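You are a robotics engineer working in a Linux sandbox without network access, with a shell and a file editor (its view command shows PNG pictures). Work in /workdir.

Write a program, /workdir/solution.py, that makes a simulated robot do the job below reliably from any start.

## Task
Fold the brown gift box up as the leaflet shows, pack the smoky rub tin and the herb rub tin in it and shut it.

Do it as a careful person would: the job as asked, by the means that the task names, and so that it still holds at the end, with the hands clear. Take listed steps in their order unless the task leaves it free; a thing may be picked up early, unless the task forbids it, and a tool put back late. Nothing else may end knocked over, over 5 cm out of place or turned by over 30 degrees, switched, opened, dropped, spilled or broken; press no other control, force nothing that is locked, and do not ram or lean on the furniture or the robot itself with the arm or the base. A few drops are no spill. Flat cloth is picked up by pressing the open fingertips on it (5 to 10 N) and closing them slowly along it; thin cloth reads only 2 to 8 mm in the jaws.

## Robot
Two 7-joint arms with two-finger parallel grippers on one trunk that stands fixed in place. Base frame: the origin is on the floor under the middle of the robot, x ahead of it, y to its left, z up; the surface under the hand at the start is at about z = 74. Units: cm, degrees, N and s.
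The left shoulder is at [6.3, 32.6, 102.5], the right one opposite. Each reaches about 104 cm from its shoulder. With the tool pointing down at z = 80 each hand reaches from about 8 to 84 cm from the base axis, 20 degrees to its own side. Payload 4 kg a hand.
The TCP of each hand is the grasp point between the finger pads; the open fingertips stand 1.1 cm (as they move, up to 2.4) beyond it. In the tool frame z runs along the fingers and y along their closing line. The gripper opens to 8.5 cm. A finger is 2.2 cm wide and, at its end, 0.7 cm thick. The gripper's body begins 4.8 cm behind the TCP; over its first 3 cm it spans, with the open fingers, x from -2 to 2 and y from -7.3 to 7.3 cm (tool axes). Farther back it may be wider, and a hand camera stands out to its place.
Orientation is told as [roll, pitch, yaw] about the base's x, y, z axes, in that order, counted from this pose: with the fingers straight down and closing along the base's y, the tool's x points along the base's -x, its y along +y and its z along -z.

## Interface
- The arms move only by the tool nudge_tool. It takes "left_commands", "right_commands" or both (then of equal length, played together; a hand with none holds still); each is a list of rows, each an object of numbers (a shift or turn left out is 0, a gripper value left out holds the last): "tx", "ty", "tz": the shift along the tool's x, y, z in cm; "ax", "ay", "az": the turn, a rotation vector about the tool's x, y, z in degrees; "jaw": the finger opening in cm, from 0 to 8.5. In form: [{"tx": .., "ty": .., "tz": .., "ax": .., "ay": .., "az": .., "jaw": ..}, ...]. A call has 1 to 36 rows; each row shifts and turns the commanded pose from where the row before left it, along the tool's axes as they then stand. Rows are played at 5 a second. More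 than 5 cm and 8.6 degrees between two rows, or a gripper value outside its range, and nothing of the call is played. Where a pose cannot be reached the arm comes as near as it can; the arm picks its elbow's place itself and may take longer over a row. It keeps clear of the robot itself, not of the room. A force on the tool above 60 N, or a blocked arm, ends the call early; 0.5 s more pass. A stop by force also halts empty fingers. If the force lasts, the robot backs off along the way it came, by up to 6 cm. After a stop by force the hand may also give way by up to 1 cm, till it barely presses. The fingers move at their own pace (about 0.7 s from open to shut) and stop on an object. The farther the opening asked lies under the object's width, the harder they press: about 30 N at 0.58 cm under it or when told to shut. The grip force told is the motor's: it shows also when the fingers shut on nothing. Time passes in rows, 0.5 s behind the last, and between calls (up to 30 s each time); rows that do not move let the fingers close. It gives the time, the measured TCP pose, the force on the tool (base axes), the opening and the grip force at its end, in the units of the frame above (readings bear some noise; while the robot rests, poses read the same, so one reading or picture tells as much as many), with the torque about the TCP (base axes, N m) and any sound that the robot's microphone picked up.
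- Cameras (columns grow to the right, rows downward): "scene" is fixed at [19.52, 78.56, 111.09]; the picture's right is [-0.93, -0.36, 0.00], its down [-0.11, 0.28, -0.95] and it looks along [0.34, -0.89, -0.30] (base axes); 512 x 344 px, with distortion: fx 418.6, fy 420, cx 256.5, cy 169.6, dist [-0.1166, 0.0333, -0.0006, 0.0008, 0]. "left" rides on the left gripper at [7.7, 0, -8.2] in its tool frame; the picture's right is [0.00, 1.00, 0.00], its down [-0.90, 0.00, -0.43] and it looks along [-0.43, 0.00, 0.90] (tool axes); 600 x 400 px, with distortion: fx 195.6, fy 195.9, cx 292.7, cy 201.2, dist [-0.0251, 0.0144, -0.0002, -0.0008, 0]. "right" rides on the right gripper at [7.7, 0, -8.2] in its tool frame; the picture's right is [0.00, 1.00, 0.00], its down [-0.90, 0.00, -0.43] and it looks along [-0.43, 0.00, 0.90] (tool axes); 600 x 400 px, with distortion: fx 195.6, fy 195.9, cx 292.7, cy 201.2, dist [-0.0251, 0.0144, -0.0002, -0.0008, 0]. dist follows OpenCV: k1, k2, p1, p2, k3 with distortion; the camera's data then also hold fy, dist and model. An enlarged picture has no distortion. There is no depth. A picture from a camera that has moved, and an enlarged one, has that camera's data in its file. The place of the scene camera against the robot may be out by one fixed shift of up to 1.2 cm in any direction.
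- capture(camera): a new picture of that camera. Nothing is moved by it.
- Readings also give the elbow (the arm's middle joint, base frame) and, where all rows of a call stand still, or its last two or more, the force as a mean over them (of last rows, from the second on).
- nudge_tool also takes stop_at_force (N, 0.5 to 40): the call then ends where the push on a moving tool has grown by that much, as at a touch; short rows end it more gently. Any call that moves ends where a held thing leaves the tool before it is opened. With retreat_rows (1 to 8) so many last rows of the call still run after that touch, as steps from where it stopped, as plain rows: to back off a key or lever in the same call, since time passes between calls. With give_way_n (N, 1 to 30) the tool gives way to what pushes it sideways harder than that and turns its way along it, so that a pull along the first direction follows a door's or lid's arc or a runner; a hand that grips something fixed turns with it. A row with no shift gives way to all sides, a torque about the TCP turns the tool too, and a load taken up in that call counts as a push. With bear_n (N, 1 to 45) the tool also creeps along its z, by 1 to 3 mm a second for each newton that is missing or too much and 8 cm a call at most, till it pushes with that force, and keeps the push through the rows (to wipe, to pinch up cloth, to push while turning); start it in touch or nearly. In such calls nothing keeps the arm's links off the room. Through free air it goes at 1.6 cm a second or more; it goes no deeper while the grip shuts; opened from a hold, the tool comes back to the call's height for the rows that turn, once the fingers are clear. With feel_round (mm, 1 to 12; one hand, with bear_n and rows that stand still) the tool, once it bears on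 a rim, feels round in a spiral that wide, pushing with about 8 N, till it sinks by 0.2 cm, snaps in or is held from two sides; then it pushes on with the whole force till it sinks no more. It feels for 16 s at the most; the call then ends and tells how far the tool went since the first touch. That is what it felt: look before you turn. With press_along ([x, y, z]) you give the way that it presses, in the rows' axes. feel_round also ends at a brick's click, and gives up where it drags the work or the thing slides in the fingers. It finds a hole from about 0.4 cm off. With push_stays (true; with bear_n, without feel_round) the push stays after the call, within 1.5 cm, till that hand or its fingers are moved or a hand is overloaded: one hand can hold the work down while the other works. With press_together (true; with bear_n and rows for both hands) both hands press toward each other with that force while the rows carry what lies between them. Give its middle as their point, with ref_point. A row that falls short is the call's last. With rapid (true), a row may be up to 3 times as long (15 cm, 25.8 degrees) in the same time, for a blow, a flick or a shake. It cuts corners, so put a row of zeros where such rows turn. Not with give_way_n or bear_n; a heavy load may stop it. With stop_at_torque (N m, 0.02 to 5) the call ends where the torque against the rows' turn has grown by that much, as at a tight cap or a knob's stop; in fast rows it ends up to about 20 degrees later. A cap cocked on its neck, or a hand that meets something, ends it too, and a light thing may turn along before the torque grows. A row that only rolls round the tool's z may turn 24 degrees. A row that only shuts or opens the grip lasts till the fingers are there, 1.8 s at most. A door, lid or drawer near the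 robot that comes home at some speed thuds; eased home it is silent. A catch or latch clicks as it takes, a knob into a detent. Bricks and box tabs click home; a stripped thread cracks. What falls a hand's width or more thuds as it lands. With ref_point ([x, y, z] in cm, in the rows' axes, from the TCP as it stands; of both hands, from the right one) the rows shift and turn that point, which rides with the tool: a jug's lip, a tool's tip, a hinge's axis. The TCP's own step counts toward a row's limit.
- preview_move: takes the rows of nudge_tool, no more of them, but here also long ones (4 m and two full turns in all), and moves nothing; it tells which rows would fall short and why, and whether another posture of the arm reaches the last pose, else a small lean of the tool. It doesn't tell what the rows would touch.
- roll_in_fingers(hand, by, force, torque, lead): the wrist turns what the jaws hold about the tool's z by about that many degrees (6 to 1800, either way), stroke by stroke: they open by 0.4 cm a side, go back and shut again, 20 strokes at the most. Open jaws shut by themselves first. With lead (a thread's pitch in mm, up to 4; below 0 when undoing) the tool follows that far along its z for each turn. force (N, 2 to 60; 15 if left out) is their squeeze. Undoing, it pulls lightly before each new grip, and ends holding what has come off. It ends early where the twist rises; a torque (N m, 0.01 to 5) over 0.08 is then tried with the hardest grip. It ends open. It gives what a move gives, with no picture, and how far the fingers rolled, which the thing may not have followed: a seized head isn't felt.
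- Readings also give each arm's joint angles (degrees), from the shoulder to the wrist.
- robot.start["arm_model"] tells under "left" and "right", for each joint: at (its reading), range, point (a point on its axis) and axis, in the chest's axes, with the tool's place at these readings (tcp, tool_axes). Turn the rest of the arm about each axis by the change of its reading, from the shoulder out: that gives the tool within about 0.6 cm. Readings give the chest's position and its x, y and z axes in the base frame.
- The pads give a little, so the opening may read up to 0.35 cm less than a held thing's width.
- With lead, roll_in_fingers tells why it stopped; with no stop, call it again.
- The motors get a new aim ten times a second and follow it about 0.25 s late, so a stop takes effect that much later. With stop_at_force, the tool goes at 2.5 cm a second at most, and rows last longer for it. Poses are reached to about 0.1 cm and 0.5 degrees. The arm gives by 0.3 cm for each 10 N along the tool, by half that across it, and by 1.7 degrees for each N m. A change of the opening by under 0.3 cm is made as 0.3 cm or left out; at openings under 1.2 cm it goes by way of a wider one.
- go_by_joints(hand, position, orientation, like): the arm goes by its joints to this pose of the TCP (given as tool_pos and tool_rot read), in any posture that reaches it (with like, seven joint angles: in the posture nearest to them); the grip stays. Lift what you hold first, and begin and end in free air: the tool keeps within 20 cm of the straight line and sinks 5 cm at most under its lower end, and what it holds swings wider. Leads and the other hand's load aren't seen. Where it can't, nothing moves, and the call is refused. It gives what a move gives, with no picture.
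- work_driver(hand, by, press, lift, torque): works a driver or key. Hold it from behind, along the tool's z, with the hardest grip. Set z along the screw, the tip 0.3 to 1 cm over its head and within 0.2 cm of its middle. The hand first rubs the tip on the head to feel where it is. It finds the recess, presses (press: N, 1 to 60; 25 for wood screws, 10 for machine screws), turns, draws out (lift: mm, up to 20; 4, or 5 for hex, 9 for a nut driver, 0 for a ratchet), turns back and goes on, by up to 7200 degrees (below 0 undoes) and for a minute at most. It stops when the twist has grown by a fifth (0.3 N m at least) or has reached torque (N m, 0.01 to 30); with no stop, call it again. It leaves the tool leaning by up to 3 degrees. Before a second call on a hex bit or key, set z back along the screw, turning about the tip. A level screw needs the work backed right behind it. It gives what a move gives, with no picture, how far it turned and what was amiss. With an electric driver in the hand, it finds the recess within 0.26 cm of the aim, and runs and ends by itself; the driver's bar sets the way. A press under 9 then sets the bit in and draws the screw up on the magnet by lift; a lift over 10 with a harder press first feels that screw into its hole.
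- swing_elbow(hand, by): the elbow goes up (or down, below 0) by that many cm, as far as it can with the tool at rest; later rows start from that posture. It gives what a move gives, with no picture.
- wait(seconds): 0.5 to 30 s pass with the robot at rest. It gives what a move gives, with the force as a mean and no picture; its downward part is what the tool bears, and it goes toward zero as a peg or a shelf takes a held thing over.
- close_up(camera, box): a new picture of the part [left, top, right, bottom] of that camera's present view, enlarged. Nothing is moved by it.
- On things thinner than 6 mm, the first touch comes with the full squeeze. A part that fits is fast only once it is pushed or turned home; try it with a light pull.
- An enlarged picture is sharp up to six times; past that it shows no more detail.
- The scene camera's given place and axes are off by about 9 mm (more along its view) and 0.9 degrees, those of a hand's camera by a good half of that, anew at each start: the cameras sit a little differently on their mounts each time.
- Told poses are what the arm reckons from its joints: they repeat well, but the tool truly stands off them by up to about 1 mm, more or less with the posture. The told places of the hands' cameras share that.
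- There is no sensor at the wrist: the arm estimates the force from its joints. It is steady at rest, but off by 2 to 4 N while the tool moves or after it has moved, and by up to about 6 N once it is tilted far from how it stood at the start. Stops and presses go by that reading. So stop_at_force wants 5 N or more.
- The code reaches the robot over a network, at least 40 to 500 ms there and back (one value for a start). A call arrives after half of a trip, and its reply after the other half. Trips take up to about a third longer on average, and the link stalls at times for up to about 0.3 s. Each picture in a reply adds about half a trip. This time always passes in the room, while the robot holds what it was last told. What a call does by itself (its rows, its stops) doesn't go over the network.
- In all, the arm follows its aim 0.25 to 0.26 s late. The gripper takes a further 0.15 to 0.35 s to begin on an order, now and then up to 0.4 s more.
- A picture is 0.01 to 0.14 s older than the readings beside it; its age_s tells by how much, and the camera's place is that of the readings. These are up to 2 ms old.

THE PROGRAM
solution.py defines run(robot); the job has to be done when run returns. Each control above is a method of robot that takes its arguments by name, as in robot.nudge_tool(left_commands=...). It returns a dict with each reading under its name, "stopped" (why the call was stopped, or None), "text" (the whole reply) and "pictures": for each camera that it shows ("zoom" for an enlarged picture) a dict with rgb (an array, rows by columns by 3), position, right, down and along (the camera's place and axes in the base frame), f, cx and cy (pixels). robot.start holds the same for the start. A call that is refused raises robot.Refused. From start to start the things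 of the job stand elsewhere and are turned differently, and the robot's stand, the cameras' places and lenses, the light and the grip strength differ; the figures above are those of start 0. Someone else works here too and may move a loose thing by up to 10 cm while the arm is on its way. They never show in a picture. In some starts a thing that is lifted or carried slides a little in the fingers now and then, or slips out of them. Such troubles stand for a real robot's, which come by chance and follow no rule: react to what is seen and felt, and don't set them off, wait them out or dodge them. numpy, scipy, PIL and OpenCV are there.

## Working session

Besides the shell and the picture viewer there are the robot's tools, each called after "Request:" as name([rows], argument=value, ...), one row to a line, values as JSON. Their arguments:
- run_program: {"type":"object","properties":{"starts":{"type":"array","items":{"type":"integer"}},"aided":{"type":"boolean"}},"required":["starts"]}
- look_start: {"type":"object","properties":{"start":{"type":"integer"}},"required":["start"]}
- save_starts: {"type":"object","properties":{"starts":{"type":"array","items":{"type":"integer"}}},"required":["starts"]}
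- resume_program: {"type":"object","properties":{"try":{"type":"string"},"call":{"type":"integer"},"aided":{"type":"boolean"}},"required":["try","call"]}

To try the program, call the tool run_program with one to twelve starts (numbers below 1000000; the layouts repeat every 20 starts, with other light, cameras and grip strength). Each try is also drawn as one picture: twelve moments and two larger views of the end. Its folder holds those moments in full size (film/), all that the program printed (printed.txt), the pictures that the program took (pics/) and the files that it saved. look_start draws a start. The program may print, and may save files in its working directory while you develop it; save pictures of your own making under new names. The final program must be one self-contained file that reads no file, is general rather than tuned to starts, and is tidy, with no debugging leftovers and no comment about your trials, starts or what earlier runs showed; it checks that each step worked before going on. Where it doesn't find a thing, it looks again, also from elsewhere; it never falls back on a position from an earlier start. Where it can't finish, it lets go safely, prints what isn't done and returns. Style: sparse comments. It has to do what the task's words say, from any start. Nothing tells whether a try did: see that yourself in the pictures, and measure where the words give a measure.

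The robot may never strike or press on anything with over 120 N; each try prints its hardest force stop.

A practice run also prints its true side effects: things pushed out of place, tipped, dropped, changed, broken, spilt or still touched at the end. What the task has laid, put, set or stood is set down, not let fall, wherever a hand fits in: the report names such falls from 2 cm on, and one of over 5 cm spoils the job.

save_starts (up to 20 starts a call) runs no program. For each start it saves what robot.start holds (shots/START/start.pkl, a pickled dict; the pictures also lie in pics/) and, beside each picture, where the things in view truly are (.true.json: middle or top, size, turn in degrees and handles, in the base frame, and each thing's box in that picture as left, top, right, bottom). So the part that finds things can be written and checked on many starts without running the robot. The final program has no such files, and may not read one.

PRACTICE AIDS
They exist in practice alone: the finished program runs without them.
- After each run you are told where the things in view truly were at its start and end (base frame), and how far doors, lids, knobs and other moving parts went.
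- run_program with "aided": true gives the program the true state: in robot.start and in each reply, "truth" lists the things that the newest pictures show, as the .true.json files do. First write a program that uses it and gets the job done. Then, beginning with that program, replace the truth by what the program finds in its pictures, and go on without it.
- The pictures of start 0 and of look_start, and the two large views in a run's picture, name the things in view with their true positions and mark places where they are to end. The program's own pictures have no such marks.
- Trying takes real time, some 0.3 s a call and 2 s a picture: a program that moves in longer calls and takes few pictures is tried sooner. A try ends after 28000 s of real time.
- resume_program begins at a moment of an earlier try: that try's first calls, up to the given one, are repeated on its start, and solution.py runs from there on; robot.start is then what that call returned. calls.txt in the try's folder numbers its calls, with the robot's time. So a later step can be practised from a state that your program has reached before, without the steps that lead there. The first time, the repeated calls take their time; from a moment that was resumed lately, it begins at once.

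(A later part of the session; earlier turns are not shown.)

Request:
run_program(starts=[240,241,242,243,244,245,246,247,248,249,250,251])

```text
start 240: the program ran to its end; ended at 886 s after 379 calls; force stops 0; side effects: none; picture: runs/057_start240/film.png
truly, at the start (base frame, cm): brown gift box middle [44.9, 11.0, 74.1], turned -150.0 degrees; smoky rub tin middle [43.3, 28.3, 75.2], turned 111.0 degrees; brown gift box inside top [45.1, 10.7, 74.3], turned -150.0 degrees; herb rub tin middle [43.3, -27.6, 75.2], turned -75.0 degrees; brown gift box tuck flap middle [56.4, -8.9, 74.1], turned to -0.0 degrees (shut 90.0, open 0.0); brown gift box lid middle [52.7, -2.5, 74.1], turned to -0.0 degrees (shut 90.0, open 0.0); brown gift box left front ear middle [49.9, 22.9, 74.1], turned to -0.0 degrees (shut 90.0, open 0.0); brown gift box right lid wing middle [44.8, -7.1, 74.1], turned to 0.0 degrees (shut 90.0, open 0.0); brown gift box front wall middle [41.0, 17.9, 74.1], turned to 0.0 degrees (shut 90.0, open 0.0); brown gift box left lid wing middle [60.7, 2.0, 74.1], turned to 0.0 degrees (shut 90.0, open 0.0); brown gift box back wall middle [48.9, 4.2, 74.1], turned to -0.0 degrees (shut 90.0, open 0.0); brown gift box left outer wall middle [54.5, 16.6, 74.1], turned to -0.0 degrees (shut 90.0, open 0.0); brown gift box left wall top middle [57.2, 18.1, 74.1], turned to -0.0 degrees (shut 90.0, open 0.0); brown gift box right back ear middle [39.9, -0.8, 74.1], turned to 0.0 degrees (shut 90.0, open 0.0); brown gift box left inner wall middle [59.8, 19.6, 74.1], turned to -0.0 degrees (shut 90.0, open 0.0); brown gift box left back ear middle [57.7, 9.4, 74.1], turned to 0.0 degrees (shut 90.0, open 0.0)
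truly, at the end (base frame, cm): brown gift box right wall top middle [51.5, -26.3, 79.7], turned to 82.8 degrees (shut 90.0, open 0.0); brown gift box right lid wing middle [51.0, -25.7, 77.4], turned to 88.9 degrees (shut 90.0, open 0.0); brown gift box right outer wall middle [51.7, -26.5, 76.9], turned to 89.5 degrees (shut 90.0, open 0.0); brown gift box right inner wall middle [51.2, -26.0, 77.1], turned to 96.4 degrees (shut 90.0, open 0.0); brown gift box lid middle [45.6, -20.8, 79.4], turned to 91.3 degrees (shut 90.0, open 0.0); brown gift box front wall middle [42.1, -24.6, 76.9], turned to 89.1 degrees (shut 90.0, open 0.0); brown gift box left wall top middle [39.8, -15.3, 79.7], turned to 82.4 degrees (shut 90.0, open 0.0); brown gift box tuck flap middle [42.3, -24.4, 76.8], turned to 88.2 degrees (shut 90.0, open 0.0); brown gift box left lid wing middle [40.4, -15.8, 77.4], turned to 88.9 degrees (shut 90.0, open 0.0); brown gift box back wall middle [49.1, -17.1, 76.9], turned to 91.4 degrees (shut 90.0, open 0.0); brown gift box left inner wall middle [40.0, -15.6, 77.1], turned to 96.8 degrees (shut 90.0, open 0.0); brown gift box left outer wall middle [39.5, -15.1, 76.9], turned to 89.5 degrees (shut 90.0, open 0.0); gift box leaflet middle [87.5, 0.6, 87.3], turned -93.0 degrees
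truly, parts that move: brown gift box tuck flap turns from 90 (shut) to 0 (open) degrees: -0 at the start, -5.3 to 112.4 on the way, 88.2 at the end; brown gift box lid turns from 90 (shut) to 0 (open) degrees: -0 at the start, -66.4 to 91.3 on the way, 91.3 at the end; brown gift box left front ear turns from 90 (shut) to 0 (open) degrees: -0 at the start, -0.1 to 157.7 on the way, 89.4 at the end; brown gift box right lid wing turns from 90 (shut) to 0 (open) degrees: 0 at the start, 0 to 172 on the way, 88.9 at the end; brown gift box front wall turns from 90 (shut) to 0 (open) degrees: 0 at the start, 0 to 123.4 on the way, 89.1 at the end; brown gift box left lid wing turns from 90 (shut) to 0 (open) degrees: 0 at the start, 0 to 172 on the way, 88.9 at the end; brown gift box back wall turns from 90 (shut) to 0 (open) degrees: -0 at the start, -0 to 164 on the way, 91.4 at the end; brown gift box left outer wall turns from 90 (shut) to 0 (open) degrees: -0 at the start, -0 to 90.5 on the way, 89.5 at the end

start 241: the program ran to its end; ended at 872 s after 379 calls; force stops 0; side effects: none; picture: runs/057_start241/film.png
truly, at the start (base frame, cm): brown gift box middle [50.9, 0.1, 74.1], turned -139.0 degrees; smoky rub tin middle [49.8, 33.4, 75.2], turned -150.0 degrees; brown gift box inside top [51.1, -0.2, 74.3], turned -139.0 degrees; herb rub tin middle [55.4, -31.5, 75.2], turned -103.0 degrees; brown gift box right lid wing middle [54.4, -17.8, 74.1], turned to 0.0 degrees (shut 90.0, open 0.0); brown gift box right back ear middle [48.3, -12.5, 74.1], turned to 0.0 degrees (shut 90.0, open 0.0); brown gift box lid middle [61.2, -11.6, 74.1], turned to -0.0 degrees (shut 90.0, open 0.0); brown gift box right wall top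 middle [40.2, -9.3, 74.1], turned to -0.0 degrees (shut 90.0, open 0.0); brown gift box right inner wall middle [38.0, -11.3, 74.1], turned to -0.0 degrees (shut 90.0, open 0.0); brown gift box right outer wall middle [42.6, -7.2, 74.1], turned to -0.0 degrees (shut 90.0, open 0.0); brown gift box back wall middle [56.1, -5.8, 74.1], turned to -0.0 degrees (shut 90.0, open 0.0); brown gift box tuck flap middle [66.1, -17.2, 74.1], turned to -0.0 degrees (shut 90.0, open 0.0); brown gift box left front ear middle [53.4, 12.7, 74.1], turned to -0.0 degrees (shut 90.0, open 0.0); brown gift box front wall middle [45.7, 6.0, 74.1], turned to 0.0 degrees (shut 90.0, open 0.0); brown gift box right front ear middle [38.1, -0.8, 74.1], turned to -0.0 degrees (shut 90.0, open 0.0); brown gift box left lid wing middle [68.2, -5.6, 74.1], turned to 0.0 degrees (shut 90.0, open 0.0)
truly, at the end (base frame, cm): brown gift box right wall top middle [51.7, -26.2, 79.7], turned to 83.5 degrees (shut 90.0, open 0.0); brown gift box right lid wing middle [51.1, -25.6, 77.4], turned to 88.9 degrees (shut 90.0, open 0.0); brown gift box right outer wall middle [51.9, -26.4, 76.9], turned to 89.5 degrees (shut 90.0, open 0.0); brown gift box right inner wall middle [51.4, -25.9, 77.1], turned to 95.7 degrees (shut 90.0, open 0.0); brown gift box lid middle [45.9, -20.6, 79.4], turned to 91.4 degrees (shut 90.0, open 0.0); brown gift box front wall middle [42.3, -24.3, 76.9], turned to 89.2 degrees (shut 90.0, open 0.0); brown gift box left wall top middle [40.1, -15.0, 79.7], turned to 81.2 degrees (shut 90.0, open 0.0); brown gift box tuck flap middle [42.5, -24.1, 76.8], turned to 88.2 degrees (shut 90.0, open 0.0); brown gift box left lid wing middle [40.7, -15.5, 77.4], turned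 to 88.9 degrees (shut 90.0, open 0.0); brown gift box back wall middle [49.4, -17.0, 76.9], turned to 91.3 degrees (shut 90.0, open 0.0); brown gift box left inner wall middle [40.4, -15.3, 77.1], turned to 97.9 degrees (shut 90.0, open 0.0); brown gift box left outer wall middle [39.9, -14.8, 76.9], turned to 89.6 degrees (shut 90.0, open 0.0); gift box leaflet middle [88.8, -4.0, 87.3], turned -91.0 degrees
truly, parts that move: brown gift box right lid wing turns from 90 (shut) to 0 (open) degrees: 0 at the start, 0 to 172 on the way, 88.9 at the end; brown gift box right back ear turns from 90 (shut) to 0 (open) degrees: 0 at the start, -78.8 to 157.1 on the way, 89.5 at the end; brown gift box lid turns from 90 (shut) to 0 (open) degrees: -0 at the start, -66.5 to 91.4 on the way, 91.4 at the end; brown gift box right wall top turns from 90 (shut) to 0 (open) degrees: -0 at the start, -0 to 97.2 on the way, 83.5 at the end; brown gift box right inner wall turns from 90 (shut) to 0 (open) degrees: -0 at the start, -0 to 109.7 on the way, 95.7 at the end; brown gift box right outer wall turns from 90 (shut) to 0 (open) degrees: -0 at the start, -0 to 90.2 on the way, 89.5 at the end; brown gift box back wall turns from 90 (shut) to 0 (open) degrees: -0 at the start, -0 to 164.1 on the way, 91.3 at the end; brown gift box tuck flap turns from 90 (shut) to 0 (open) degrees: -0 at the start, -3.9 to 113.2 on the way, 88.2 at the end

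start 242: the program ran to its end; ended at 903 s after 377 calls; force stops 0; side effects: none; picture: runs/057_start242/film.png
truly, at the start (base frame, cm): brown gift box middle [44.8, -7.0, 74.1], turned -148.0 degrees; smoky rub tin middle [38.1, 10.9, 75.2], turned 70.0 degrees; brown gift box inside top [45.0, -7.3, 74.3], turned -148.0 degrees; herb rub tin middle [54.9, -48.1, 75.2], turned 149.0 degrees; brown gift box left front ear middle [49.3, 5.1, 74.1], turned to -0.0 degrees (shut 90.0, open 0.0); brown gift box front wall middle [40.6, -0.3, 74.1], turned to 0.0 degrees (shut 90.0, open 0.0); brown gift box left outer wall middle [54.2, -1.0, 74.1], turned to -0.0 degrees (shut 90.0, open 0.0); brown gift box left wall top middle [56.8, 0.6, 74.1], turned to -0.0 degrees (shut 90.0, open 0.0); brown gift box left inner wall middle [59.3, 2.2, 74.1], turned to -0.0 degrees (shut 90.0, open 0.0); brown gift box right front ear middle [32.0, -5.9, 74.1], turned to -0.0 degrees (shut 90.0, open 0.0); brown gift box left back ear middle [57.6, -8.1, 74.1], turned to 0.0 degrees (shut 90.0, open 0.0); brown gift box back wall middle [49.0, -13.7, 74.1], turned to -0.0 degrees (shut 90.0, open 0.0); brown gift box right lid wing middle [45.4, -25.1, 74.1], turned to 0.0 degrees (shut 90.0, open 0.0); brown gift box right outer wall middle [35.4, -12.9, 74.1], turned to -0.0 degrees (shut 90.0, open 0.0); brown gift box right back ear middle [40.3, -19.0, 74.1], turned to 0.0 degrees (shut 90.0, open 0.0); brown gift box tuck flap middle [57.1, -26.4, 74.1], turned to -0.0 degrees (shut 90.0, open 0.0)
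truly, at the end (base frame, cm): brown gift box right wall top middle [51.8, -26.3, 79.7], turned to 83.0 degrees (shut 90.0, open 0.0); brown gift box right lid wing middle [51.2, -25.7, 77.4], turned to 88.9 degrees (shut 90.0, open 0.0); brown gift box right outer wall middle [52.0, -26.5, 76.9], turned to 89.5 degrees (shut 90.0, open 0.0); brown gift box right inner wall middle [51.5, -26.0, 77.1], turned to 96.2 degrees (shut 90.0, open 0.0); brown gift box lid middle [45.9, -20.8, 79.4], turned to 91.3 degrees (shut 90.0, open 0.0); brown gift box front wall middle [42.4, -24.6, 76.9], turned to 89.1 degrees (shut 90.0, open 0.0); brown gift box tuck flap middle [42.6, -24.4, 76.8], turned to 88.2 degrees (shut 90.0, open 0.0); brown gift box left wall top middle [40.0, -15.3, 79.7], turned to 81.4 degrees (shut 90.0, open 0.0); brown gift box left lid wing middle [40.7, -15.8, 77.4], turned to 88.9 degrees (shut 90.0, open 0.0); brown gift box back wall middle [49.4, -17.1, 76.9], turned to 91.3 degrees (shut 90.0, open 0.0); brown gift box left inner wall middle [40.3, -15.6, 77.1], turned to 97.8 degrees (shut 90.0, open 0.0); brown gift box left outer wall middle [39.8, -15.1, 76.9], turned to 89.6 degrees (shut 90.0, open 0.0)
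truly, parts that move: brown gift box left front ear turns from 90 (shut) to 0 (open) degrees: -0 at the start, -0.2 to 157.1 on the way, 89.4 at the end; brown gift box front wall turns from 90 (shut) to 0 (open) degrees: 0 at the start, 0 to 123.1 on the way, 89.1 at the end; brown gift box left outer wall turns from 90 (shut) to 0 (open) degrees: -0 at the start, -0 to 90.5 on the way, 89.6 at the end; brown gift box left wall top turns from 90 (shut) to 0 (open) degrees: -0 at the start, -0 to 99.2 on the way, 81.4 at the end; brown gift box left inner wall turns from 90 (shut) to 0 (open) degrees: -0 at the start, -0 to 109.3 on the way, 97.8 at the end; brown gift box right front ear turns from 90 (shut) to 0 (open) degrees: -0 at the start, -0.1 to 159.1 on the way, 89.4 at the end; brown gift box left back ear turns from 90 (shut) to 0 (open) degrees: 0 at the start, -78.8 to 155.2 on the way, 89.5 at the end; brown gift box back wall turns from 90 (shut) to 0 (open) degrees: -0 at the start, -0 to 164.2 on the way, 91.3 at the end

start 243: the program ran to its end; ended at 1022 s after 379 calls; force stops 0; side effects: none; picture: runs/057_start243/film.png
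truly, at the start (base frame, cm): brown gift box middle [51.8, -11.8, 74.1], turned -30.0 degrees; smoky rub tin middle [45.5, 13.6, 75.2], turned -177.0 degrees; brown gift box inside top [52.0, -11.5, 74.3], turned -30.0 degrees; herb rub tin middle [37.7, -21.0, 75.2], turned 6.0 degrees; brown gift box right front ear middle [56.7, -23.6, 74.1], turned to -0.0 degrees (shut 90.0, open 0.0); brown gift box left lid wing middle [51.7, 6.4, 74.1], turned to 0.0 degrees (shut 90.0, open 0.0); brown gift box tuck flap middle [63.3, 8.1, 74.1], turned to -0.0 degrees (shut 90.0, open 0.0); brown gift box front wall middle [47.8, -18.6, 74.1], turned to 0.0 degrees (shut 90.0, open 0.0); brown gift box lid middle [59.6, 1.7, 74.1], turned to -0.0 degrees (shut 90.0, open 0.0); brown gift box right outer wall middle [61.4, -17.4, 74.1], turned to -0.0 degrees (shut 90.0, open 0.0); brown gift box right wall top middle [64.0, -18.9, 74.1], turned to -0.0 degrees (shut 90.0, open 0.0); brown gift box left back ear middle [46.8, 0.0, 74.1], turned to 0.0 degrees (shut 90.0, open 0.0); brown gift box right inner wall middle [66.6, -20.4, 74.1], turned to -0.0 degrees (shut 90.0, open 0.0); brown gift box back wall middle [55.7, -5.0, 74.1], turned to -0.0 degrees (shut 90.0, open 0.0); brown gift box right lid wing middle [67.6, -2.8, 74.1], turned to 0.0 degrees (shut 90.0, open 0.0); brown gift box left front ear middle [39.0, -13.4, 74.1], turned to -0.0 degrees (shut 90.0, open 0.0)
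truly, at the end (base frame, cm): brown gift box right wall top middle [51.6, -26.3, 79.7], turned to 83.5 degrees (shut 90.0, open 0.0); brown gift box right lid wing middle [51.0, -25.7, 77.4], turned to 90.0 degrees (shut 90.0, open 0.0); brown gift box right outer wall middle [51.8, -26.5, 76.9], turned to 89.5 degrees (shut 90.0, open 0.0); brown gift box right inner wall middle [51.3, -26.0, 77.1], turned to 95.7 degrees (shut 90.0, open 0.0); brown gift box lid middle [45.8, -20.7, 79.4], turned to 91.3 degrees (shut 90.0, open 0.0); brown gift box left wall top middle [40.0, -15.2, 79.7], turned to 82.2 degrees (shut 90.0, open 0.0); brown gift box front wall middle [42.2, -24.5, 76.9], turned to 89.1 degrees (shut 90.0, open 0.0); brown gift box tuck flap middle [42.4, -24.3, 76.8], turned to 88.2 degrees (shut 90.0, open 0.0); brown gift box left lid wing middle [40.6, -15.7, 77.4], turned to 88.9 degrees (shut 90.0, open 0.0); brown gift box back wall middle [49.3, -17.1, 76.9], turned to 91.3 degrees (shut 90.0, open 0.0); brown gift box left inner wall middle [40.3, -15.5, 77.1], turned to 97.0 degrees (shut 90.0, open 0.0); brown gift box left outer wall middle [39.7, -15.0, 76.9], turned to 89.5 degrees (shut 90.0, open 0.0); gift box leaflet middle [86.8, -7.7, 87.3], turned -93.0 degrees
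truly, parts that move: brown gift box right front ear turns from 90 (shut) to 0 (open) degrees: -0 at the start, -0.1 to 159.9 on the way, 89.5 at the end; brown gift box left lid wing turns from 90 (shut) to 0 (open) degrees: 0 at the start, 0 to 165.2 on the way, 88.9 at the end; brown gift box tuck flap turns from 90 (shut) to 0 (open) degrees: -0 at the start, -5.6 to 113.5 on the way, 88.2 at the end; brown gift box front wall turns from 90 (shut) to 0 (open) degrees: 0 at the start, 0 to 122.9 on the way, 89.1 at the end; brown gift box lid turns from 90 (shut) to 0 (open) degrees: -0 at the start, -65.5 to 91.3 on the way, 91.3 at the end; brown gift box right outer wall turns from 90 (shut) to 0 (open) degrees: -0 at the start, -0 to 90 on the way, 89.5 at the end; brown gift box right wall top turns from 90 (shut) to 0 (open) degrees: -0 at the start, -0 to 97.4 on the way, 83.5 at the end; brown gift box left back ear turns from 90 (shut) to 0 (open) degrees: 0 at the start, -78.8 to 153.7 on the way, 89.5 at the end

start 244: the program ran to its end; ended at 788 s after 403 calls; force stops 0; side effects: none; picture: runs/057_start244/film.png
truly, at the start (base frame, cm): brown gift box middle [45.7, -3.9, 74.1], turned -39.0 degrees; smoky rub tin middle [49.5, 32.0, 75.2], turned -106.0 degrees; brown gift box inside top [46.0, -3.6, 74.3], turned -39.0 degrees; herb rub tin middle [33.5, -27.2, 75.2], turned 70.0 degrees; brown gift box left lid wing middle [48.6, 14.1, 74.1], turned to 0.0 degrees (shut 90.0, open 0.0); brown gift box left back ear middle [42.8, 8.6, 74.1], turned to 0.0 degrees (shut 90.0, open 0.0); brown gift box right front ear middle [48.7, -16.4, 74.1], turned to -0.0 degrees (shut 90.0, open 0.0); brown gift box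 left wall top middle [34.8, 5.1, 74.1], turned to -0.0 degrees (shut 90.0, open 0.0); brown gift box left outer wall middle [37.2, 3.2, 74.1], turned to -0.0 degrees (shut 90.0, open 0.0); brown gift box left inner wall middle [32.5, 7.0, 74.1], turned to -0.0 degrees (shut 90.0, open 0.0); brown gift box lid middle [55.7, 8.2, 74.1], turned to -0.0 degrees (shut 90.0, open 0.0); brown gift box back wall middle [50.8, 2.2, 74.1], turned to -0.0 degrees (shut 90.0, open 0.0); brown gift box right inner wall middle [59.0, -14.8, 74.1], turned to -0.0 degrees (shut 90.0, open 0.0); brown gift box right wall top middle [56.7, -12.9, 74.1], turned to -0.0 degrees (shut 90.0, open 0.0); brown gift box tuck flap middle [60.3, 13.9, 74.1], turned to -0.0 degrees (shut 90.0, open 0.0); brown gift box right outer wall middle [54.3, -11.0, 74.1], turned to -0.0 degrees (shut 90.0, open 0.0)
truly, at the end (base frame, cm): brown gift box middle [49.0, -2.0, 74.1], turned -91.0 degrees; smoky rub tin middle [48.9, 0.8, 75.5], turned -106.0 degrees; brown gift box inside top [49.4, -2.0, 74.3], turned -91.0 degrees; herb rub tin middle [49.0, 0.8, 77.9], turned 70.0 degrees; brown gift box right wall top middle [48.8, -10.0, 79.7], turned to 82.4 degrees (shut 90.0, open 0.0); brown gift box right lid wing middle [57.0, -11.3, 83.7], turned to 0.2 degrees (shut 90.0, open 0.0); brown gift box left wall top middle [49.2, 6.1, 79.7], turned to 82.1 degrees (shut 90.0, open 0.0); brown gift box right outer wall middle [48.8, -10.3, 76.9], turned to 89.5 degrees (shut 90.0, open 0.0); brown gift box right inner wall middle [48.8, -9.6, 77.1], turned to 96.7 degrees (shut 90.0, open 0.0); brown gift box left lid wing middle [57.4, 7.1, 83.7], turned to 0.1 degrees (shut 90.0, open 0.0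); brown gift box left outer wall middle [49.2, 6.4, 76.9], turned to 89.5 degrees (shut 90.0, open 0.0); brown gift box left inner wall middle [49.2, 5.7, 77.1], turned to 97.0 degrees (shut 90.0, open 0.0); brown gift box front wall middle [43.8, -1.8, 76.9], turned to 89.5 degrees (shut 90.0, open 0.0); brown gift box lid middle [57.2, -2.1, 83.7], turned to -35.2 degrees (shut 90.0, open 0.0); brown gift box tuck flap middle [61.5, -2.2, 89.6], turned to -0.0 degrees (shut 90.0, open 0.0); brown gift box back wall middle [54.2, -2.1, 76.9], turned to 89.1 degrees (shut 90.0, open 0.0)
truly, parts that move: brown gift box left lid wing turns from 90 (shut) to 0 (open) degrees: 0 at the start, 0 to 0.1 on the way, 0.1 at the end; brown gift box left back ear turns from 90 (shut) to 0 (open) degrees: 0 at the start, -78.8 to 156.6 on the way, 89.4 at the end; brown gift box right front ear turns from 90 (shut) to 0 (open) degrees: -0 at the start, -0.1 to 156.1 on the way, 89.4 at the end; brown gift box left wall top turns from 90 (shut) to 0 (open) degrees: -0 at the start, -0 to 99.1 on the way, 82.1 at the end; brown gift box left outer wall turns from 90 (shut) to 0 (open) degrees: -0 at the start, -0 to 90.5 on the way, 89.5 at the end; brown gift box left inner wall turns from 90 (shut) to 0 (open) degrees: -0 at the start, -0 to 110.1 on the way, 97 at the end; brown gift box lid turns from 90 (shut) to 0 (open) degrees: -0 at the start, -66.5 to 24.5 on the way, -35.2 at the end; brown gift box back wall turns from 90 (shut) to 0 (open) degrees: -0 at the start, -0 to 164.6 on the way, 89.1 at the end
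Trying again: the smoky rub tin is not to be seen
Trying again: the smoky rub tin is not to be seen
Not done, from packing the herb rub tin on: the smoky rub tin is not to be seen

start 245: the program ran to its end; ended at 961 s after 349 calls; force stops 0; side effects: none; picture: runs/057_start245/film.png
truly, at the start (base frame, cm): brown gift box middle [35.3, 3.8, 74.1], turned -72.0 degrees; smoky rub tin middle [34.3, 26.9, 75.2], turned 144.0 degrees; brown gift box inside top [35.7, 3.9, 74.3], turned -72.0 degrees; herb rub tin middle [34.3, -27.9, 75.2], turned 106.0 degrees; brown gift box left lid wing middle [47.5, 17.3, 74.1], turned to 0.0 degrees (shut 90.0, open 0.0); brown gift box left back ear middle [39.6, 15.9, 74.1], turned to 0.0 degrees (shut 90.0, open 0.0); brown gift box lid middle [50.2, 8.5, 74.1], turned to -0.0 degrees (shut 90.0, open 0.0); brown gift box tuck flap middle [57.2, 10.7, 74.1], turned to -0.0 degrees (shut 90.0, open 0.0); brown gift box left inner wall middle [30.1, 20.2, 74.1], turned to -0.0 degrees (shut 90.0, open 0.0); brown gift box left wall top middle [31.0, 17.3, 74.1], turned to -0.0 degrees (shut 90.0, open 0.0); brown gift box right inner wall middle [40.5, -12.6, 74.1], turned to -0.0 degrees (shut 90.0, open 0.0); brown gift box left outer wall middle [31.9, 14.4, 74.1], turned to -0.0 degrees (shut 90.0, open 0.0); brown gift box right wall top middle [39.5, -9.7, 74.1], turned to -0.0 degrees (shut 90.0, open 0.0); brown gift box back wall middle [42.8, 6.2, 74.1], turned to -0.0 degrees (shut 90.0, open 0.0); brown gift box right outer wall middle [38.6, -6.8, 74.1], turned to -0.0 degrees (shut 90.0, open 0.0); brown gift box right back ear middle [45.8, -3.6, 74.1], turned to 0.0 degrees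 (shut 90.0, open 0.0)
truly, at the end (base frame, cm): brown gift box right wall top middle [51.5, -26.4, 79.7], turned to 82.3 degrees (shut 90.0, open 0.0); brown gift box right lid wing middle [51.0, -25.9, 77.4], turned to 89.6 degrees (shut 90.0, open 0.0); brown gift box right inner wall middle [51.2, -26.2, 77.1], turned to 96.8 degrees (shut 90.0, open 0.0); brown gift box right outer wall middle [51.7, -26.7, 76.9], turned to 89.5 degrees (shut 90.0, open 0.0); brown gift box lid middle [45.6, -21.0, 79.4], turned to 91.3 degrees (shut 90.0, open 0.0); brown gift box front wall middle [42.1, -24.9, 76.9], turned to 89.1 degrees (shut 90.0, open 0.0); brown gift box tuck flap middle [42.3, -24.6, 76.8], turned to 88.2 degrees (shut 90.0, open 0.0); brown gift box left wall top middle [39.7, -15.6, 79.7], turned to 81.9 degrees (shut 90.0, open 0.0); brown gift box back wall middle [49.0, -17.3, 76.9], turned to 91.3 degrees (shut 90.0, open 0.0); brown gift box left lid wing middle [40.3, -16.1, 77.4], turned to 89.6 degrees (shut 90.0, open 0.0); brown gift box left inner wall middle [39.9, -15.9, 77.1], turned to 97.3 degrees (shut 90.0, open 0.0); brown gift box left outer wall middle [39.4, -15.4, 76.9], turned to 89.5 degrees (shut 90.0, open 0.0); gift box leaflet middle [78.6, -1.7, 87.3], turned -79.0 degrees
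truly, parts that move: brown gift box left lid wing turns from 90 (shut) to 0 (open) degrees: 0 at the start, 0 to 172 on the way, 89.6 at the end; brown gift box left back ear turns from 90 (shut) to 0 (open) degrees: 0 at the start, -78.8 to 160.8 on the way, 89.5 at the end; brown gift box lid turns from 90 (shut) to 0 (open) degrees: -0 at the start, -66.8 to 91.4 on the way, 91.3 at the end; brown gift box tuck flap turns from 90 (shut) to 0 (open) degrees: -0 at the start, -4.5 to 112.4 on the way, 88.2 at the end; brown gift box left inner wall turns from 90 (shut) to 0 (open) degrees: -0 at the start, -0 to 109 on the way, 97.3 at the end; brown gift box left wall top turns from 90 (shut) to 0 (open) degrees: -0 at the start, -0 to 99 on the way, 81.9 at the end; brown gift box right inner wall turns from 90 (shut) to 0 (open) degrees: -0 at the start, -0 to 109.1 on the way, 96.8 at the end; brown gift box left outer wall turns from 90 (shut) to 0 (open) degrees: -0 at the start, -0 to 90.5 on the way, 89.5 at the end
Trying again: the smoky rub tin is not where it was

start 246: the program ran to its end; ended at 891 s after 371 calls; force stops 0; side effects: none; picture: runs/057_start246/film.png
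truly, at the start (base frame, cm): brown gift box middle [42.4, 0.7, 74.1], turned -156.0 degrees; smoky rub tin middle [29.0, 25.5, 75.2], turned -139.0 degrees; brown gift box inside top [42.6, 0.3, 74.3], turned -156.0 degrees; herb rub tin middle [28.9, -21.4, 75.2], turned -61.0 degrees; brown gift box tuck flap middle [52.0, -20.2, 74.1], turned to -0.0 degrees (shut 90.0, open 0.0); brown gift box lid middle [48.9, -13.5, 74.1], turned to -0.0 degrees (shut 90.0, open 0.0); brown gift box right lid wing middle [40.6, -17.4, 74.1], turned to 0.0 degrees (shut 90.0, open 0.0); brown gift box left lid wing middle [57.3, -9.8, 74.1], turned to 0.0 degrees (shut 90.0, open 0.0); brown gift box back wall middle [45.7, -6.5, 74.1], turned to -0.0 degrees (shut 90.0, open 0.0); brown gift box right back ear middle [36.3, -10.6, 74.1], turned to 0.0 degrees (shut 90.0, open 0.0); brown gift box left front ear middle [48.5, 12.0, 74.1], turned to -0.0 degrees (shut 90.0, open 0.0); brown gift box left wall top middle [55.4, 6.6, 74.1], turned to -0.0 degrees (shut 90.0, open 0.0); brown gift box left inner wall middle [58.1, 7.8, 74.1], turned to -0.0 degrees (shut 90.0, open 0.0); brown gift box left back ear middle [55.0, -2.1, 74.1], turned to 0.0 degrees (shut 90.0, open 0.0); brown gift box left outer wall middle [52.6, 5.3, 74.1], turned to -0.0 degrees (shut 90.0, open 0.0); brown gift box front wall middle [39.2, 7.9, 74.1], turned to 0.0 degrees (shut 90.0, open 0.0)
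truly, at the end (base frame, cm): brown gift box right wall top middle [52.1, -26.3, 79.7], turned to 81.3 degrees (shut 90.0, open 0.0); brown gift box right lid wing middle [51.5, -25.7, 77.4], turned to 88.9 degrees (shut 90.0, open 0.0); brown gift box right inner wall middle [51.8, -26.0, 77.1], turned to 97.8 degrees (shut 90.0, open 0.0); brown gift box right outer wall middle [52.3, -26.5, 76.9], turned to 89.6 degrees (shut 90.0, open 0.0); brown gift box lid middle [46.3, -20.6, 79.4], turned to 91.3 degrees (shut 90.0, open 0.0); brown gift box left wall top middle [40.6, -15.0, 79.7], turned to 82.8 degrees (shut 90.0, open 0.0); brown gift box front wall middle [42.7, -24.4, 76.9], turned to 89.1 degrees (shut 90.0, open 0.0); brown gift box tuck flap middle [42.9, -24.1, 76.8], turned to 88.2 degrees (shut 90.0, open 0.0); brown gift box left lid wing middle [41.2, -15.5, 77.4], turned to 88.9 degrees (shut 90.0, open 0.0); brown gift box left outer wall middle [40.4, -14.8, 76.9], turned to 89.5 degrees (shut 90.0, open 0.0); brown gift box left inner wall middle [40.9, -15.3, 77.1], turned to 96.3 degrees (shut 90.0, open 0.0); brown gift box back wall middle [49.9, -17.0, 76.9], turned to 91.4 degrees (shut 90.0, open 0.0); gift box leaflet middle [77.5, -9.9, 87.3], turned -85.0 degrees
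truly, parts that move: brown gift box tuck flap turns from 90 (shut) to 0 (open) degrees: -0 at the start, -4.5 to 112.2 on the way, 88.2 at the end; brown gift box lid turns from 90 (shut) to 0 (open) degrees: -0 at the start, -66.6 to 91.3 on the way, 91.3 at the end; brown gift box right lid wing turns from 90 (shut) to 0 (open) degrees: 0 at the start, 0 to 170.5 on the way, 88.9 at the end; brown gift box left lid wing turns from 90 (shut) to 0 (open) degrees: 0 at the start, 0 to 171.9 on the way, 88.9 at the end; brown gift box back wall turns from 90 (shut) to 0 (open) degrees: -0 at the start, -0 to 164.1 on the way, 91.4 at the end; brown gift box right back ear turns from 90 (shut) to 0 (open) degrees: 0 at the start, -78.8 to 159.5 on the way, 89.5 at the end; brown gift box left front ear turns from 90 (shut) to 0 (open) degrees: -0 at the start, -0.1 to 159.5 on the way, 89.4 at the end; brown gift box left wall top turns from 90 (shut) to 0 (open) degrees: -0 at the start, -0 to 98.9 on the way, 82.8 at the end

start 247: the program ran to its end; ended at 860 s after 382 calls; force stops 0; side effects: none; picture: runs/057_start247/film.png
truly, at the start (base frame, cm): brown gift box middle [39.3, -10.9, 74.1], turned -114.0 degrees; smoky rub tin middle [55.3, 18.8, 75.2], turned -178.0 degrees; brown gift box inside top [39.7, -11.1, 74.3], turned -114.0 degrees; herb rub tin middle [40.3, -34.8, 75.2], turned 73.0 degrees; brown gift box left inner wall middle [46.3, 4.8, 74.1], turned to -0.0 degrees (shut 90.0, open 0.0); brown gift box left wall top middle [45.0, 2.1, 74.1], turned to -0.0 degrees (shut 90.0, open 0.0); brown gift box left outer wall middle [43.8, -0.8, 74.1], turned to -0.0 degrees (shut 90.0, open 0.0); brown gift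 box left front ear middle [36.3, 1.6, 74.1], turned to -0.0 degrees (shut 90.0, open 0.0); brown gift box right lid wing middle [49.9, -25.7, 74.1], turned to 0.0 degrees (shut 90.0, open 0.0); brown gift box left back ear middle [50.5, -4.7, 74.1], turned to 0.0 degrees (shut 90.0, open 0.0); brown gift box right back ear middle [42.2, -23.4, 74.1], turned to 0.0 degrees (shut 90.0, open 0.0); brown gift box front wall middle [32.1, -7.7, 74.1], turned to 0.0 degrees (shut 90.0, open 0.0); brown gift box tuck flap middle [60.3, -20.2, 74.1], turned to -0.0 degrees (shut 90.0, open 0.0); brown gift box left lid wing middle [57.4, -8.9, 74.1], turned to 0.0 degrees (shut 90.0, open 0.0); brown gift box right inner wall middle [32.3, -26.6, 74.1], turned to -0.0 degrees (shut 90.0, open 0.0); brown gift box lid middle [53.6, -17.2, 74.1], turned to -0.0 degrees (shut 90.0, open 0.0)
truly, at the end (base frame, cm): brown gift box middle [45.9, -20.8, 74.1], turned -43.0 degrees; brown gift box right wall top middle [51.8, -26.3, 79.7], turned to 85.3 degrees (shut 90.0, open 0.0); brown gift box right lid wing middle [51.3, -25.7, 77.4], turned to 88.9 degrees (shut 90.0, open 0.0); brown gift box right outer wall middle [52.1, -26.5, 76.9], turned to 89.5 degrees (shut 90.0, open 0.0); brown gift box right inner wall middle [51.5, -26.0, 77.0], turned to 93.9 degrees (shut 90.0, open 0.0); brown gift box lid middle [45.9, -20.8, 79.4], turned to 91.4 degrees (shut 90.0, open 0.0); brown gift box front wall middle [42.4, -24.6, 76.9], turned to 89.2 degrees (shut 90.0, open 0.0); brown gift box tuck flap middle [42.6, -24.4, 76.8], turned to 88.1 degrees (shut 90.0, open 0.0); brown gift box left wall top middle [40.0, -15.4, 79.7], turned to 82.3 degrees (shut 90.0, open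 0.0); brown gift box left lid wing middle [40.6, -15.9, 77.4], turned to 88.9 degrees (shut 90.0, open 0.0); brown gift box back wall middle [49.4, -17.1, 76.9], turned to 91.2 degrees (shut 90.0, open 0.0); brown gift box left inner wall middle [40.3, -15.7, 77.1], turned to 96.9 degrees (shut 90.0, open 0.0); brown gift box left outer wall middle [39.8, -15.2, 76.9], turned to 89.5 degrees (shut 90.0, open 0.0); gift box leaflet middle [85.4, -12.3, 87.3], turned -105.0 degrees
truly, parts that move: brown gift box left inner wall turns from 90 (shut) to 0 (open) degrees: -0 at the start, -0 to 109.7 on the way, 96.9 at the end; brown gift box left wall top turns from 90 (shut) to 0 (open) degrees: -0 at the start, -0 to 99.1 on the way, 82.3 at the end; brown gift box left outer wall turns from 90 (shut) to 0 (open) degrees: -0 at the start, -0 to 90.4 on the way, 89.5 at the end; brown gift box left front ear turns from 90 (shut) to 0 (open) degrees: -0 at the start, -0.1 to 159.2 on the way, 89.4 at the end; brown gift box right lid wing turns from 90 (shut) to 0 (open) degrees: 0 at the start, 0 to 172 on the way, 88.9 at the end; brown gift box left back ear turns from 90 (shut) to 0 (open) degrees: 0 at the start, -78.8 to 149.7 on the way, 89.5 at the end; brown gift box right back ear turns from 90 (shut) to 0 (open) degrees: 0 at the start, -78.8 to 155.5 on the way, 89.4 at the end; brown gift box front wall turns from 90 (shut) to 0 (open) degrees: 0 at the start, 0 to 123.3 on the way, 89.2 at the end

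start 248: the program ran to its end; ended at 891 s after 380 calls; force stops 0; side effects: none; picture: runs/057_start248/film.png
truly, at the start (base frame, cm): brown gift box middle [38.4, 4.8, 74.1], turned -27.0 degrees; smoky rub tin middle [33.9, 31.5, 75.2], turned -169.0 degrees; brown gift box inside top [38.6, 5.2, 74.3], turned -27.0 degrees; herb rub tin middle [27.4, -25.0, 75.2], turned -62.0 degrees; brown gift box right inner wall middle [53.7, -3.0, 74.1], turned to -0.0 degrees (shut 90.0, open 0.0); brown gift box right front ear middle [44.0, -6.7, 74.1], turned to -0.0 degrees (shut 90.0, open 0.0); brown gift box right wall top middle [51.1, -1.6, 74.1], turned to -0.0 degrees (shut 90.0, open 0.0); brown gift box tuck flap middle [48.8, 25.3, 74.1], turned to -0.0 degrees (shut 90.0, open 0.0); brown gift box right outer wall middle [48.3, -0.2, 74.1], turned to -0.0 degrees (shut 90.0, open 0.0); brown gift box right back ear middle [51.1, 7.1, 74.1], turned to 0.0 degrees (shut 90.0, open 0.0); brown gift box front wall middle [34.9, -2.2, 74.1], turned to 0.0 degrees (shut 90.0, open 0.0); brown gift box lid middle [45.5, 18.8, 74.1], turned to -0.0 degrees (shut 90.0, open 0.0); brown gift box right lid wing middle [53.7, 14.7, 74.1], turned to 0.0 degrees (shut 90.0, open 0.0); brown gift box left lid wing middle [37.3, 23.0, 74.1], turned to 0.0 degrees (shut 90.0, open 0.0); brown gift box back wall middle [42.0, 11.9, 74.1], turned to -0.0 degrees (shut 90.0, open 0.0); gift box leaflet middle [81.3, 4.5, 87.3], turned -97.0 degrees
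truly, at the end (base frame, cm): brown gift box right wall top middle [51.8, -26.1, 79.7], turned to 81.3 degrees (shut 90.0, open 0.0); brown gift box right lid wing middle [51.3, -25.6, 77.4], turned to 88.9 degrees (shut 90.0, open 0.0); brown gift box right inner wall middle [51.5, -25.9, 77.1], turned to 97.8 degrees (shut 90.0, open 0.0); brown gift box right outer wall middle [52.1, -26.4, 76.9], turned to 89.6 degrees (shut 90.0, open 0.0); brown gift box lid middle [45.9, -20.7, 79.4], turned to 91.4 degrees (shut 90.0, open 0.0); brown gift box front wall middle [42.4, -24.6, 76.9], turned to 89.2 degrees (shut 90.0, open 0.0); brown gift box tuck flap middle [42.6, -24.4, 76.8], turned to 88.2 degrees (shut 90.0, open 0.0); brown gift box left wall top middle [39.9, -15.4, 79.7], turned to 82.2 degrees (shut 90.0, open 0.0); brown gift box back wall middle [49.3, -17.0, 76.9], turned to 91.3 degrees (shut 90.0, open 0.0); brown gift box left lid wing middle [40.6, -15.8, 77.4], turned to 88.9 degrees (shut 90.0, open 0.0); brown gift box left inner wall middle [40.2, -15.6, 77.1], turned to 97.0 degrees (shut 90.0, open 0.0); brown gift box left outer wall middle [39.7, -15.2, 76.9], turned to 89.5 degrees (shut 90.0, open 0.0); gift box leaflet middle [81.3, 4.5, 87.3], turned -97.0 degrees
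truly, parts that move: brown gift box right inner wall turns from 90 (shut) to 0 (open) degrees: -0 at the start, -0 to 109.5 on the way, 97.8 at the end; brown gift box right front ear turns from 90 (shut) to 0 (open) degrees: -0 at the start, -0.1 to 160.6 on the way, 89.4 at the end; brown gift box right wall top turns from 90 (shut) to 0 (open) degrees: -0 at the start, -0 to 90 on the way, 81.3 at the end; brown gift box tuck flap turns from 90 (shut) to 0 (open) degrees: -0 at the start, -6.2 to 113.6 on the way, 88.2 at the end; brown gift box right outer wall turns from 90 (shut) to 0 (open) degrees: -0 at the start, -0 to 90.7 on the way, 89.6 at the end; brown gift box right back ear turns from 90 (shut) to 0 (open) degrees: 0 at the start, -78.8 to 152.2 on the way, 89.5 at the end; brown gift box front wall turns from 90 (shut) to 0 (open) degrees: 0 at the start, 0 to 123.4 on the way, 89.2 at the end; brown gift box lid turns from 90 (shut) to 0 (open) degrees: -0 at the start, -65.8 to 91.4 on the way, 91.4 at the end

start 249: the program ran to its end; ended at 894 s after 377 calls; force stops 0; side effects: none; picture: runs/057_start249/film.png
truly, at the start (base frame, cm): brown gift box middle [43.1, -1.8, 74.1], turned 179.0 degrees; smoky rub tin middle [55.9, 13.4, 75.2], turned 132.0 degrees; brown gift box inside top [43.1, -2.2, 74.3], turned 179.0 degrees; herb rub tin middle [40.1, -45.0, 75.2], turned -117.0 degrees; brown gift box tuck flap middle [42.6, -24.8, 74.1], turned to -0.0 degrees (shut 90.0, open 0.0); brown gift box left front ear middle [53.5, 5.7, 74.1], turned to -0.0 degrees (shut 90.0, open 0.0); brown gift box front wall middle [43.2, 6.0, 74.1], turned to 0.0 degrees (shut 90.0, open 0.0); brown gift box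 left lid wing middle [52.0, -17.7, 74.1], turned to 0.0 degrees (shut 90.0, open 0.0); brown gift box lid middle [42.8, -17.5, 74.1], turned to -0.0 degrees (shut 90.0, open 0.0); brown gift box left outer wall middle [54.2, -2.1, 74.1], turned to -0.0 degrees (shut 90.0, open 0.0); brown gift box left wall top middle [57.3, -2.1, 74.1], turned to -0.0 degrees (shut 90.0, open 0.0); brown gift box left inner wall middle [60.3, -2.2, 74.1], turned to -0.0 degrees (shut 90.0, open 0.0); brown gift box right front ear middle [33.0, 6.1, 74.1], turned to -0.0 degrees (shut 90.0, open 0.0); brown gift box right lid wing middle [33.6, -17.4, 74.1], turned to 0.0 degrees (shut 90.0, open 0.0); brown gift box left back ear middle [53.2, -9.8, 74.1], turned to 0.0 degrees (shut 90.0, open 0.0); brown gift box back wall middle [42.9, -9.8, 74.1], turned to -0.0 degrees (shut 90.0, open 0.0)
truly, at the end (base frame, cm): brown gift box right wall top middle [51.7, -26.5, 79.7], turned to 81.9 degrees (shut 90.0, open 0.0); brown gift box right lid wing middle [51.2, -25.9, 77.4], turned to 88.9 degrees (shut 90.0, open 0.0); brown gift box right inner wall middle [51.4, -26.2, 77.1], turned to 97.3 degrees (shut 90.0, open 0.0); brown gift box right outer wall middle [52.0, -26.7, 76.9], turned to 89.5 degrees (shut 90.0, open 0.0); brown gift box lid middle [45.8, -21.1, 79.4], turned to 91.4 degrees (shut 90.0, open 0.0); brown gift box front wall middle [42.3, -25.0, 76.9], turned to 89.2 degrees (shut 90.0, open 0.0); brown gift box tuck flap middle [42.5, -24.7, 76.8], turned to 88.1 degrees (shut 90.0, open 0.0); brown gift box left wall top middle [39.8, -15.7, 79.7], turned to 81.8 degrees (shut 90.0, open 0.0); brown gift box left lid wing middle [40.4, -16.2, 77.4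], turned to 88.9 degrees (shut 90.0, open 0.0); brown gift box back wall middle [49.2, -17.3, 76.9], turned to 91.3 degrees (shut 90.0, open 0.0); brown gift box left inner wall middle [40.1, -16.0, 77.1], turned to 97.4 degrees (shut 90.0, open 0.0); brown gift box left outer wall middle [39.5, -15.5, 76.9], turned to 89.5 degrees (shut 90.0, open 0.0); gift box leaflet middle [85.0, -22.5, 87.3], turned -95.0 degrees
truly, parts that move: brown gift box tuck flap turns from 90 (shut) to 0 (open) degrees: -0 at the start, -5.3 to 111.8 on the way, 88.1 at the end; brown gift box left front ear turns from 90 (shut) to 0 (open) degrees: -0 at the start, -0 to 158.2 on the way, 89.4 at the end; brown gift box front wall turns from 90 (shut) to 0 (open) degrees: 0 at the start, 0 to 122.9 on the way, 89.2 at the end; brown gift box left lid wing turns from 90 (shut) to 0 (open) degrees: 0 at the start, 0 to 171 on the way, 88.9 at the end; brown gift box lid turns from 90 (shut) to 0 (open) degrees: -0 at the start, -66.5 to 91.4 on the way, 91.4 at the end; brown gift box left outer wall turns from 90 (shut) to 0 (open) degrees: -0 at the start, -0 to 90.4 on the way, 89.5 at the end; brown gift box left wall top turns from 90 (shut) to 0 (open) degrees: -0 at the start, -0 to 99 on the way, 81.8 at the end; brown gift box left inner wall turns from 90 (shut) to 0 (open) degrees: -0 at the start, -0 to 109 on the way, 97.4 at the end
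Trying again: the smoky rub tin is not in the fingers

start 250: the program ran to its end; ended at 848 s after 374 calls; force stops 0; side effects: none; picture: runs/057_start250/film.png
truly, at the start (base frame, cm): brown gift box middle [43.7, -10.2, 74.1], turned -110.0 degrees; smoky rub tin middle [55.2, 18.1, 75.2], turned -141.0 degrees; brown gift box inside top [44.0, -10.3, 74.3], turned -110.0 degrees; herb rub tin middle [38.4, -33.7, 75.2], turned 175.0 degrees; brown gift box left wall top middle [48.5, 3.1, 74.1], turned to -0.0 degrees (shut 90.0, open 0.0); brown gift box left inner wall middle [49.6, 5.9, 74.1], turned to -0.0 degrees (shut 90.0, open 0.0); brown gift box left outer wall middle [47.5, 0.2, 74.1], turned to -0.0 degrees (shut 90.0, open 0.0); brown gift box left front ear middle [39.9, 2.1, 74.1], turned to -0.0 degrees (shut 90.0, open 0.0); brown gift box left back ear middle [54.5, -3.3, 74.1], turned to 0.0 degrees (shut 90.0, open 0.0); brown gift box front wall middle [36.3, -7.5, 74.1], turned to 0.0 degrees (shut 90.0, open 0.0); brown gift box back wall middle [51.1, -12.9, 74.1], turned to -0.0 degrees (shut 90.0, open 0.0); brown gift box left lid wing middle [61.6, -7.0, 74.1], turned to 0.0 degrees (shut 90.0, open 0.0); brown gift box right back ear middle [47.4, -22.5, 74.1], turned to 0.0 degrees (shut 90.0, open 0.0); brown gift box right lid wing middle [55.2, -24.2, 74.1], turned to 0.0 degrees (shut 90.0, open 0.0); brown gift box right wall top middle [38.8, -23.5, 74.1], turned to -0.0 degrees (shut 90.0, open 0.0); brown gift box right inner wall middle [37.7, -26.3, 74.1], turned to -0.0 degrees (shut 90.0, open 0.0)
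truly, at the end (base frame, cm): brown gift box middle [45.8, -20.9, 74.1], turned -43.0 degrees; brown gift box right wall top middle [51.7, -26.4, 79.7], turned to 83.0 degrees (shut 90.0, open 0.0); brown gift box right lid wing middle [51.2, -25.8, 77.4], turned to 88.9 degrees (shut 90.0, open 0.0); brown gift box right outer wall middle [52.0, -26.6, 76.9], turned to 89.5 degrees (shut 90.0, open 0.0); brown gift box right inner wall middle [51.5, -26.1, 77.1], turned to 96.2 degrees (shut 90.0, open 0.0); brown gift box lid middle [45.8, -20.9, 79.4], turned to 91.3 degrees (shut 90.0, open 0.0); brown gift box front wall middle [42.3, -24.8, 76.9], turned to 89.1 degrees (shut 90.0, open 0.0); brown gift box tuck flap middle [42.5, -24.5, 76.8], turned to 88.2 degrees (shut 90.0, open 0.0); brown gift box left wall top middle [39.9, -15.5, 79.7], turned to 81.9 degrees (shut 90.0, open 0.0); brown gift box left lid wing middle [40.5, -16.0, 77.4], turned to 88.9 degrees (shut 90.0, open 0.0); brown gift box back wall middle [49.3, -17.2, 76.9], turned to 91.3 degrees (shut 90.0, open 0.0); brown gift box left inner wall middle [40.2, -15.8, 77.1], turned to 97.3 degrees (shut 90.0, open 0.0); brown gift box left outer wall middle [39.7, -15.3, 76.9], turned to 89.5 degrees (shut 90.0, open 0.0); gift box leaflet middle [77.9, -0.1, 87.3], turned -83.0 degrees
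truly, parts that move: brown gift box left wall top turns from 90 (shut) to 0 (open) degrees: -0 at the start, -0 to 99.2 on the way, 81.9 at the end; brown gift box left inner wall turns from 90 (shut) to 0 (open) degrees: -0 at the start, -0 to 110.6 on the way, 97.3 at the end; brown gift box left outer wall turns from 90 (shut) to 0 (open) degrees: -0 at the start, -0 to 90.5 on the way, 89.5 at the end; brown gift box left front ear turns from 90 (shut) to 0 (open) degrees: -0 at the start, -0 to 157.9 on the way, 89.4 at the end; brown gift box left back ear turns from 90 (shut) to 0 (open) degrees: 0 at the start, -78.8 to 154.1 on the way, 89.5 at the end; brown gift box front wall turns from 90 (shut) to 0 (open) degrees: 0 at the start, 0 to 123 on the way, 89.1 at the end; brown gift box back wall turns from 90 (shut) to 0 (open) degrees: -0 at the start, -0 to 164 on the way, 91.3 at the end; brown gift box left lid wing turns from 90 (shut) to 0 (open) degrees: 0 at the start, 0 to 172 on the way, 88.9 at the end

start 251: the program ran to its end; ended at 870 s after 375 calls; force stops 0; side effects: none; picture: runs/057_start251/film.png
truly, at the start (base frame, cm): brown gift box middle [41.8, -0.5, 74.1], turned -92.0 degrees; smoky rub tin middle [57.6, 23.5, 75.2], turned -143.0 degrees; brown gift box inside top [42.2, -0.5, 74.3], turned -92.0 degrees; herb rub tin middle [62.5, -29.0, 75.2], turned 69.0 degrees; brown gift box right inner wall middle [41.3, -17.6, 74.1], turned to -0.0 degrees (shut 90.0, open 0.0); brown gift box right back ear middle [49.3, -10.9, 74.1], turned to 0.0 degrees (shut 90.0, open 0.0); brown gift box right lid wing middle [57.2, -10.2, 74.1], turned to 0.0 degrees (shut 90.0, open 0.0); brown gift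 box right wall top middle [41.4, -14.6, 74.1], turned to -0.0 degrees (shut 90.0, open 0.0); brown gift box right outer wall middle [41.5, -11.6, 74.1], turned to -0.0 degrees (shut 90.0, open 0.0); brown gift box left inner wall middle [42.4, 16.7, 74.1], turned to -0.0 degrees (shut 90.0, open 0.0); brown gift box left wall top middle [42.3, 13.7, 74.1], turned to -0.0 degrees (shut 90.0, open 0.0); brown gift box left back ear middle [49.9, 9.5, 74.1], turned to 0.0 degrees (shut 90.0, open 0.0); brown gift box left outer wall middle [42.2, 10.6, 74.1], turned to -0.0 degrees (shut 90.0, open 0.0); brown gift box left lid wing middle [57.8, 8.2, 74.1], turned to 0.0 degrees (shut 90.0, open 0.0); brown gift box left front ear middle [34.4, 10.0, 74.1], turned to -0.0 degrees (shut 90.0, open 0.0); brown gift box right front ear middle [33.7, -10.4, 74.1], turned to -0.0 degrees (shut 90.0, open 0.0)
truly, at the end (base frame, cm): brown gift box right wall top middle [51.7, -26.4, 79.7], turned to 80.9 degrees (shut 90.0, open 0.0); brown gift box right lid wing middle [51.2, -25.8, 77.4], turned to 88.9 degrees (shut 90.0, open 0.0); brown gift box right inner wall middle [51.4, -26.1, 77.1], turned to 98.3 degrees (shut 90.0, open 0.0); brown gift box right outer wall middle [51.9, -26.6, 76.9], turned to 89.6 degrees (shut 90.0, open 0.0); brown gift box lid middle [46.0, -20.7, 79.4], turned to 91.3 degrees (shut 90.0, open 0.0); brown gift box front wall middle [42.3, -24.3, 76.9], turned to 89.1 degrees (shut 90.0, open 0.0); brown gift box left wall top middle [40.4, -15.0, 79.7], turned to 83.4 degrees (shut 90.0, open 0.0); brown gift box tuck flap middle [42.6, -24.1, 76.8], turned to 88.2 degrees (shut 90.0, open 0.0); brown gift box left lid wing middle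 [41.0, -15.5, 77.4], turned to 88.9 degrees (shut 90.0, open 0.0); brown gift box left outer wall middle [40.1, -14.8, 76.9], turned to 89.5 degrees (shut 90.0, open 0.0); brown gift box left inner wall middle [40.6, -15.3, 77.1], turned to 95.8 degrees (shut 90.0, open 0.0); brown gift box back wall middle [49.6, -17.1, 76.9], turned to 91.3 degrees (shut 90.0, open 0.0)
truly, parts that move: brown gift box right inner wall turns from 90 (shut) to 0 (open) degrees: -0 at the start, -0 to 109.7 on the way, 98.3 at the end; brown gift box right back ear turns from 90 (shut) to 0 (open) degrees: 0 at the start, -78.8 to 159.5 on the way, 89.5 at the end; brown gift box right lid wing turns from 90 (shut) to 0 (open) degrees: 0 at the start, 0 to 172 on the way, 88.9 at the end; brown gift box right wall top turns from 90 (shut) to 0 (open) degrees: -0 at the start, -0 to 90.8 on the way, 80.9 at the end; brown gift box right outer wall turns from 90 (shut) to 0 (open) degrees: -0 at the start, -0 to 90.6 on the way, 89.6 at the end; brown gift box left inner wall turns from 90 (shut) to 0 (open) degrees: -0 at the start, -0 to 109.9 on the way, 95.8 at the end; brown gift box left wall top turns from 90 (shut) to 0 (open) degrees: -0 at the start, -0 to 99 on the way, 83.4 at the end; brown gift box left back ear turns from 90 (shut) to 0 (open) degrees: 0 at the start, -78.8 to 156.2 on the way, 89.5 at the end
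Trying again: the smoky rub tin is not where it was
```

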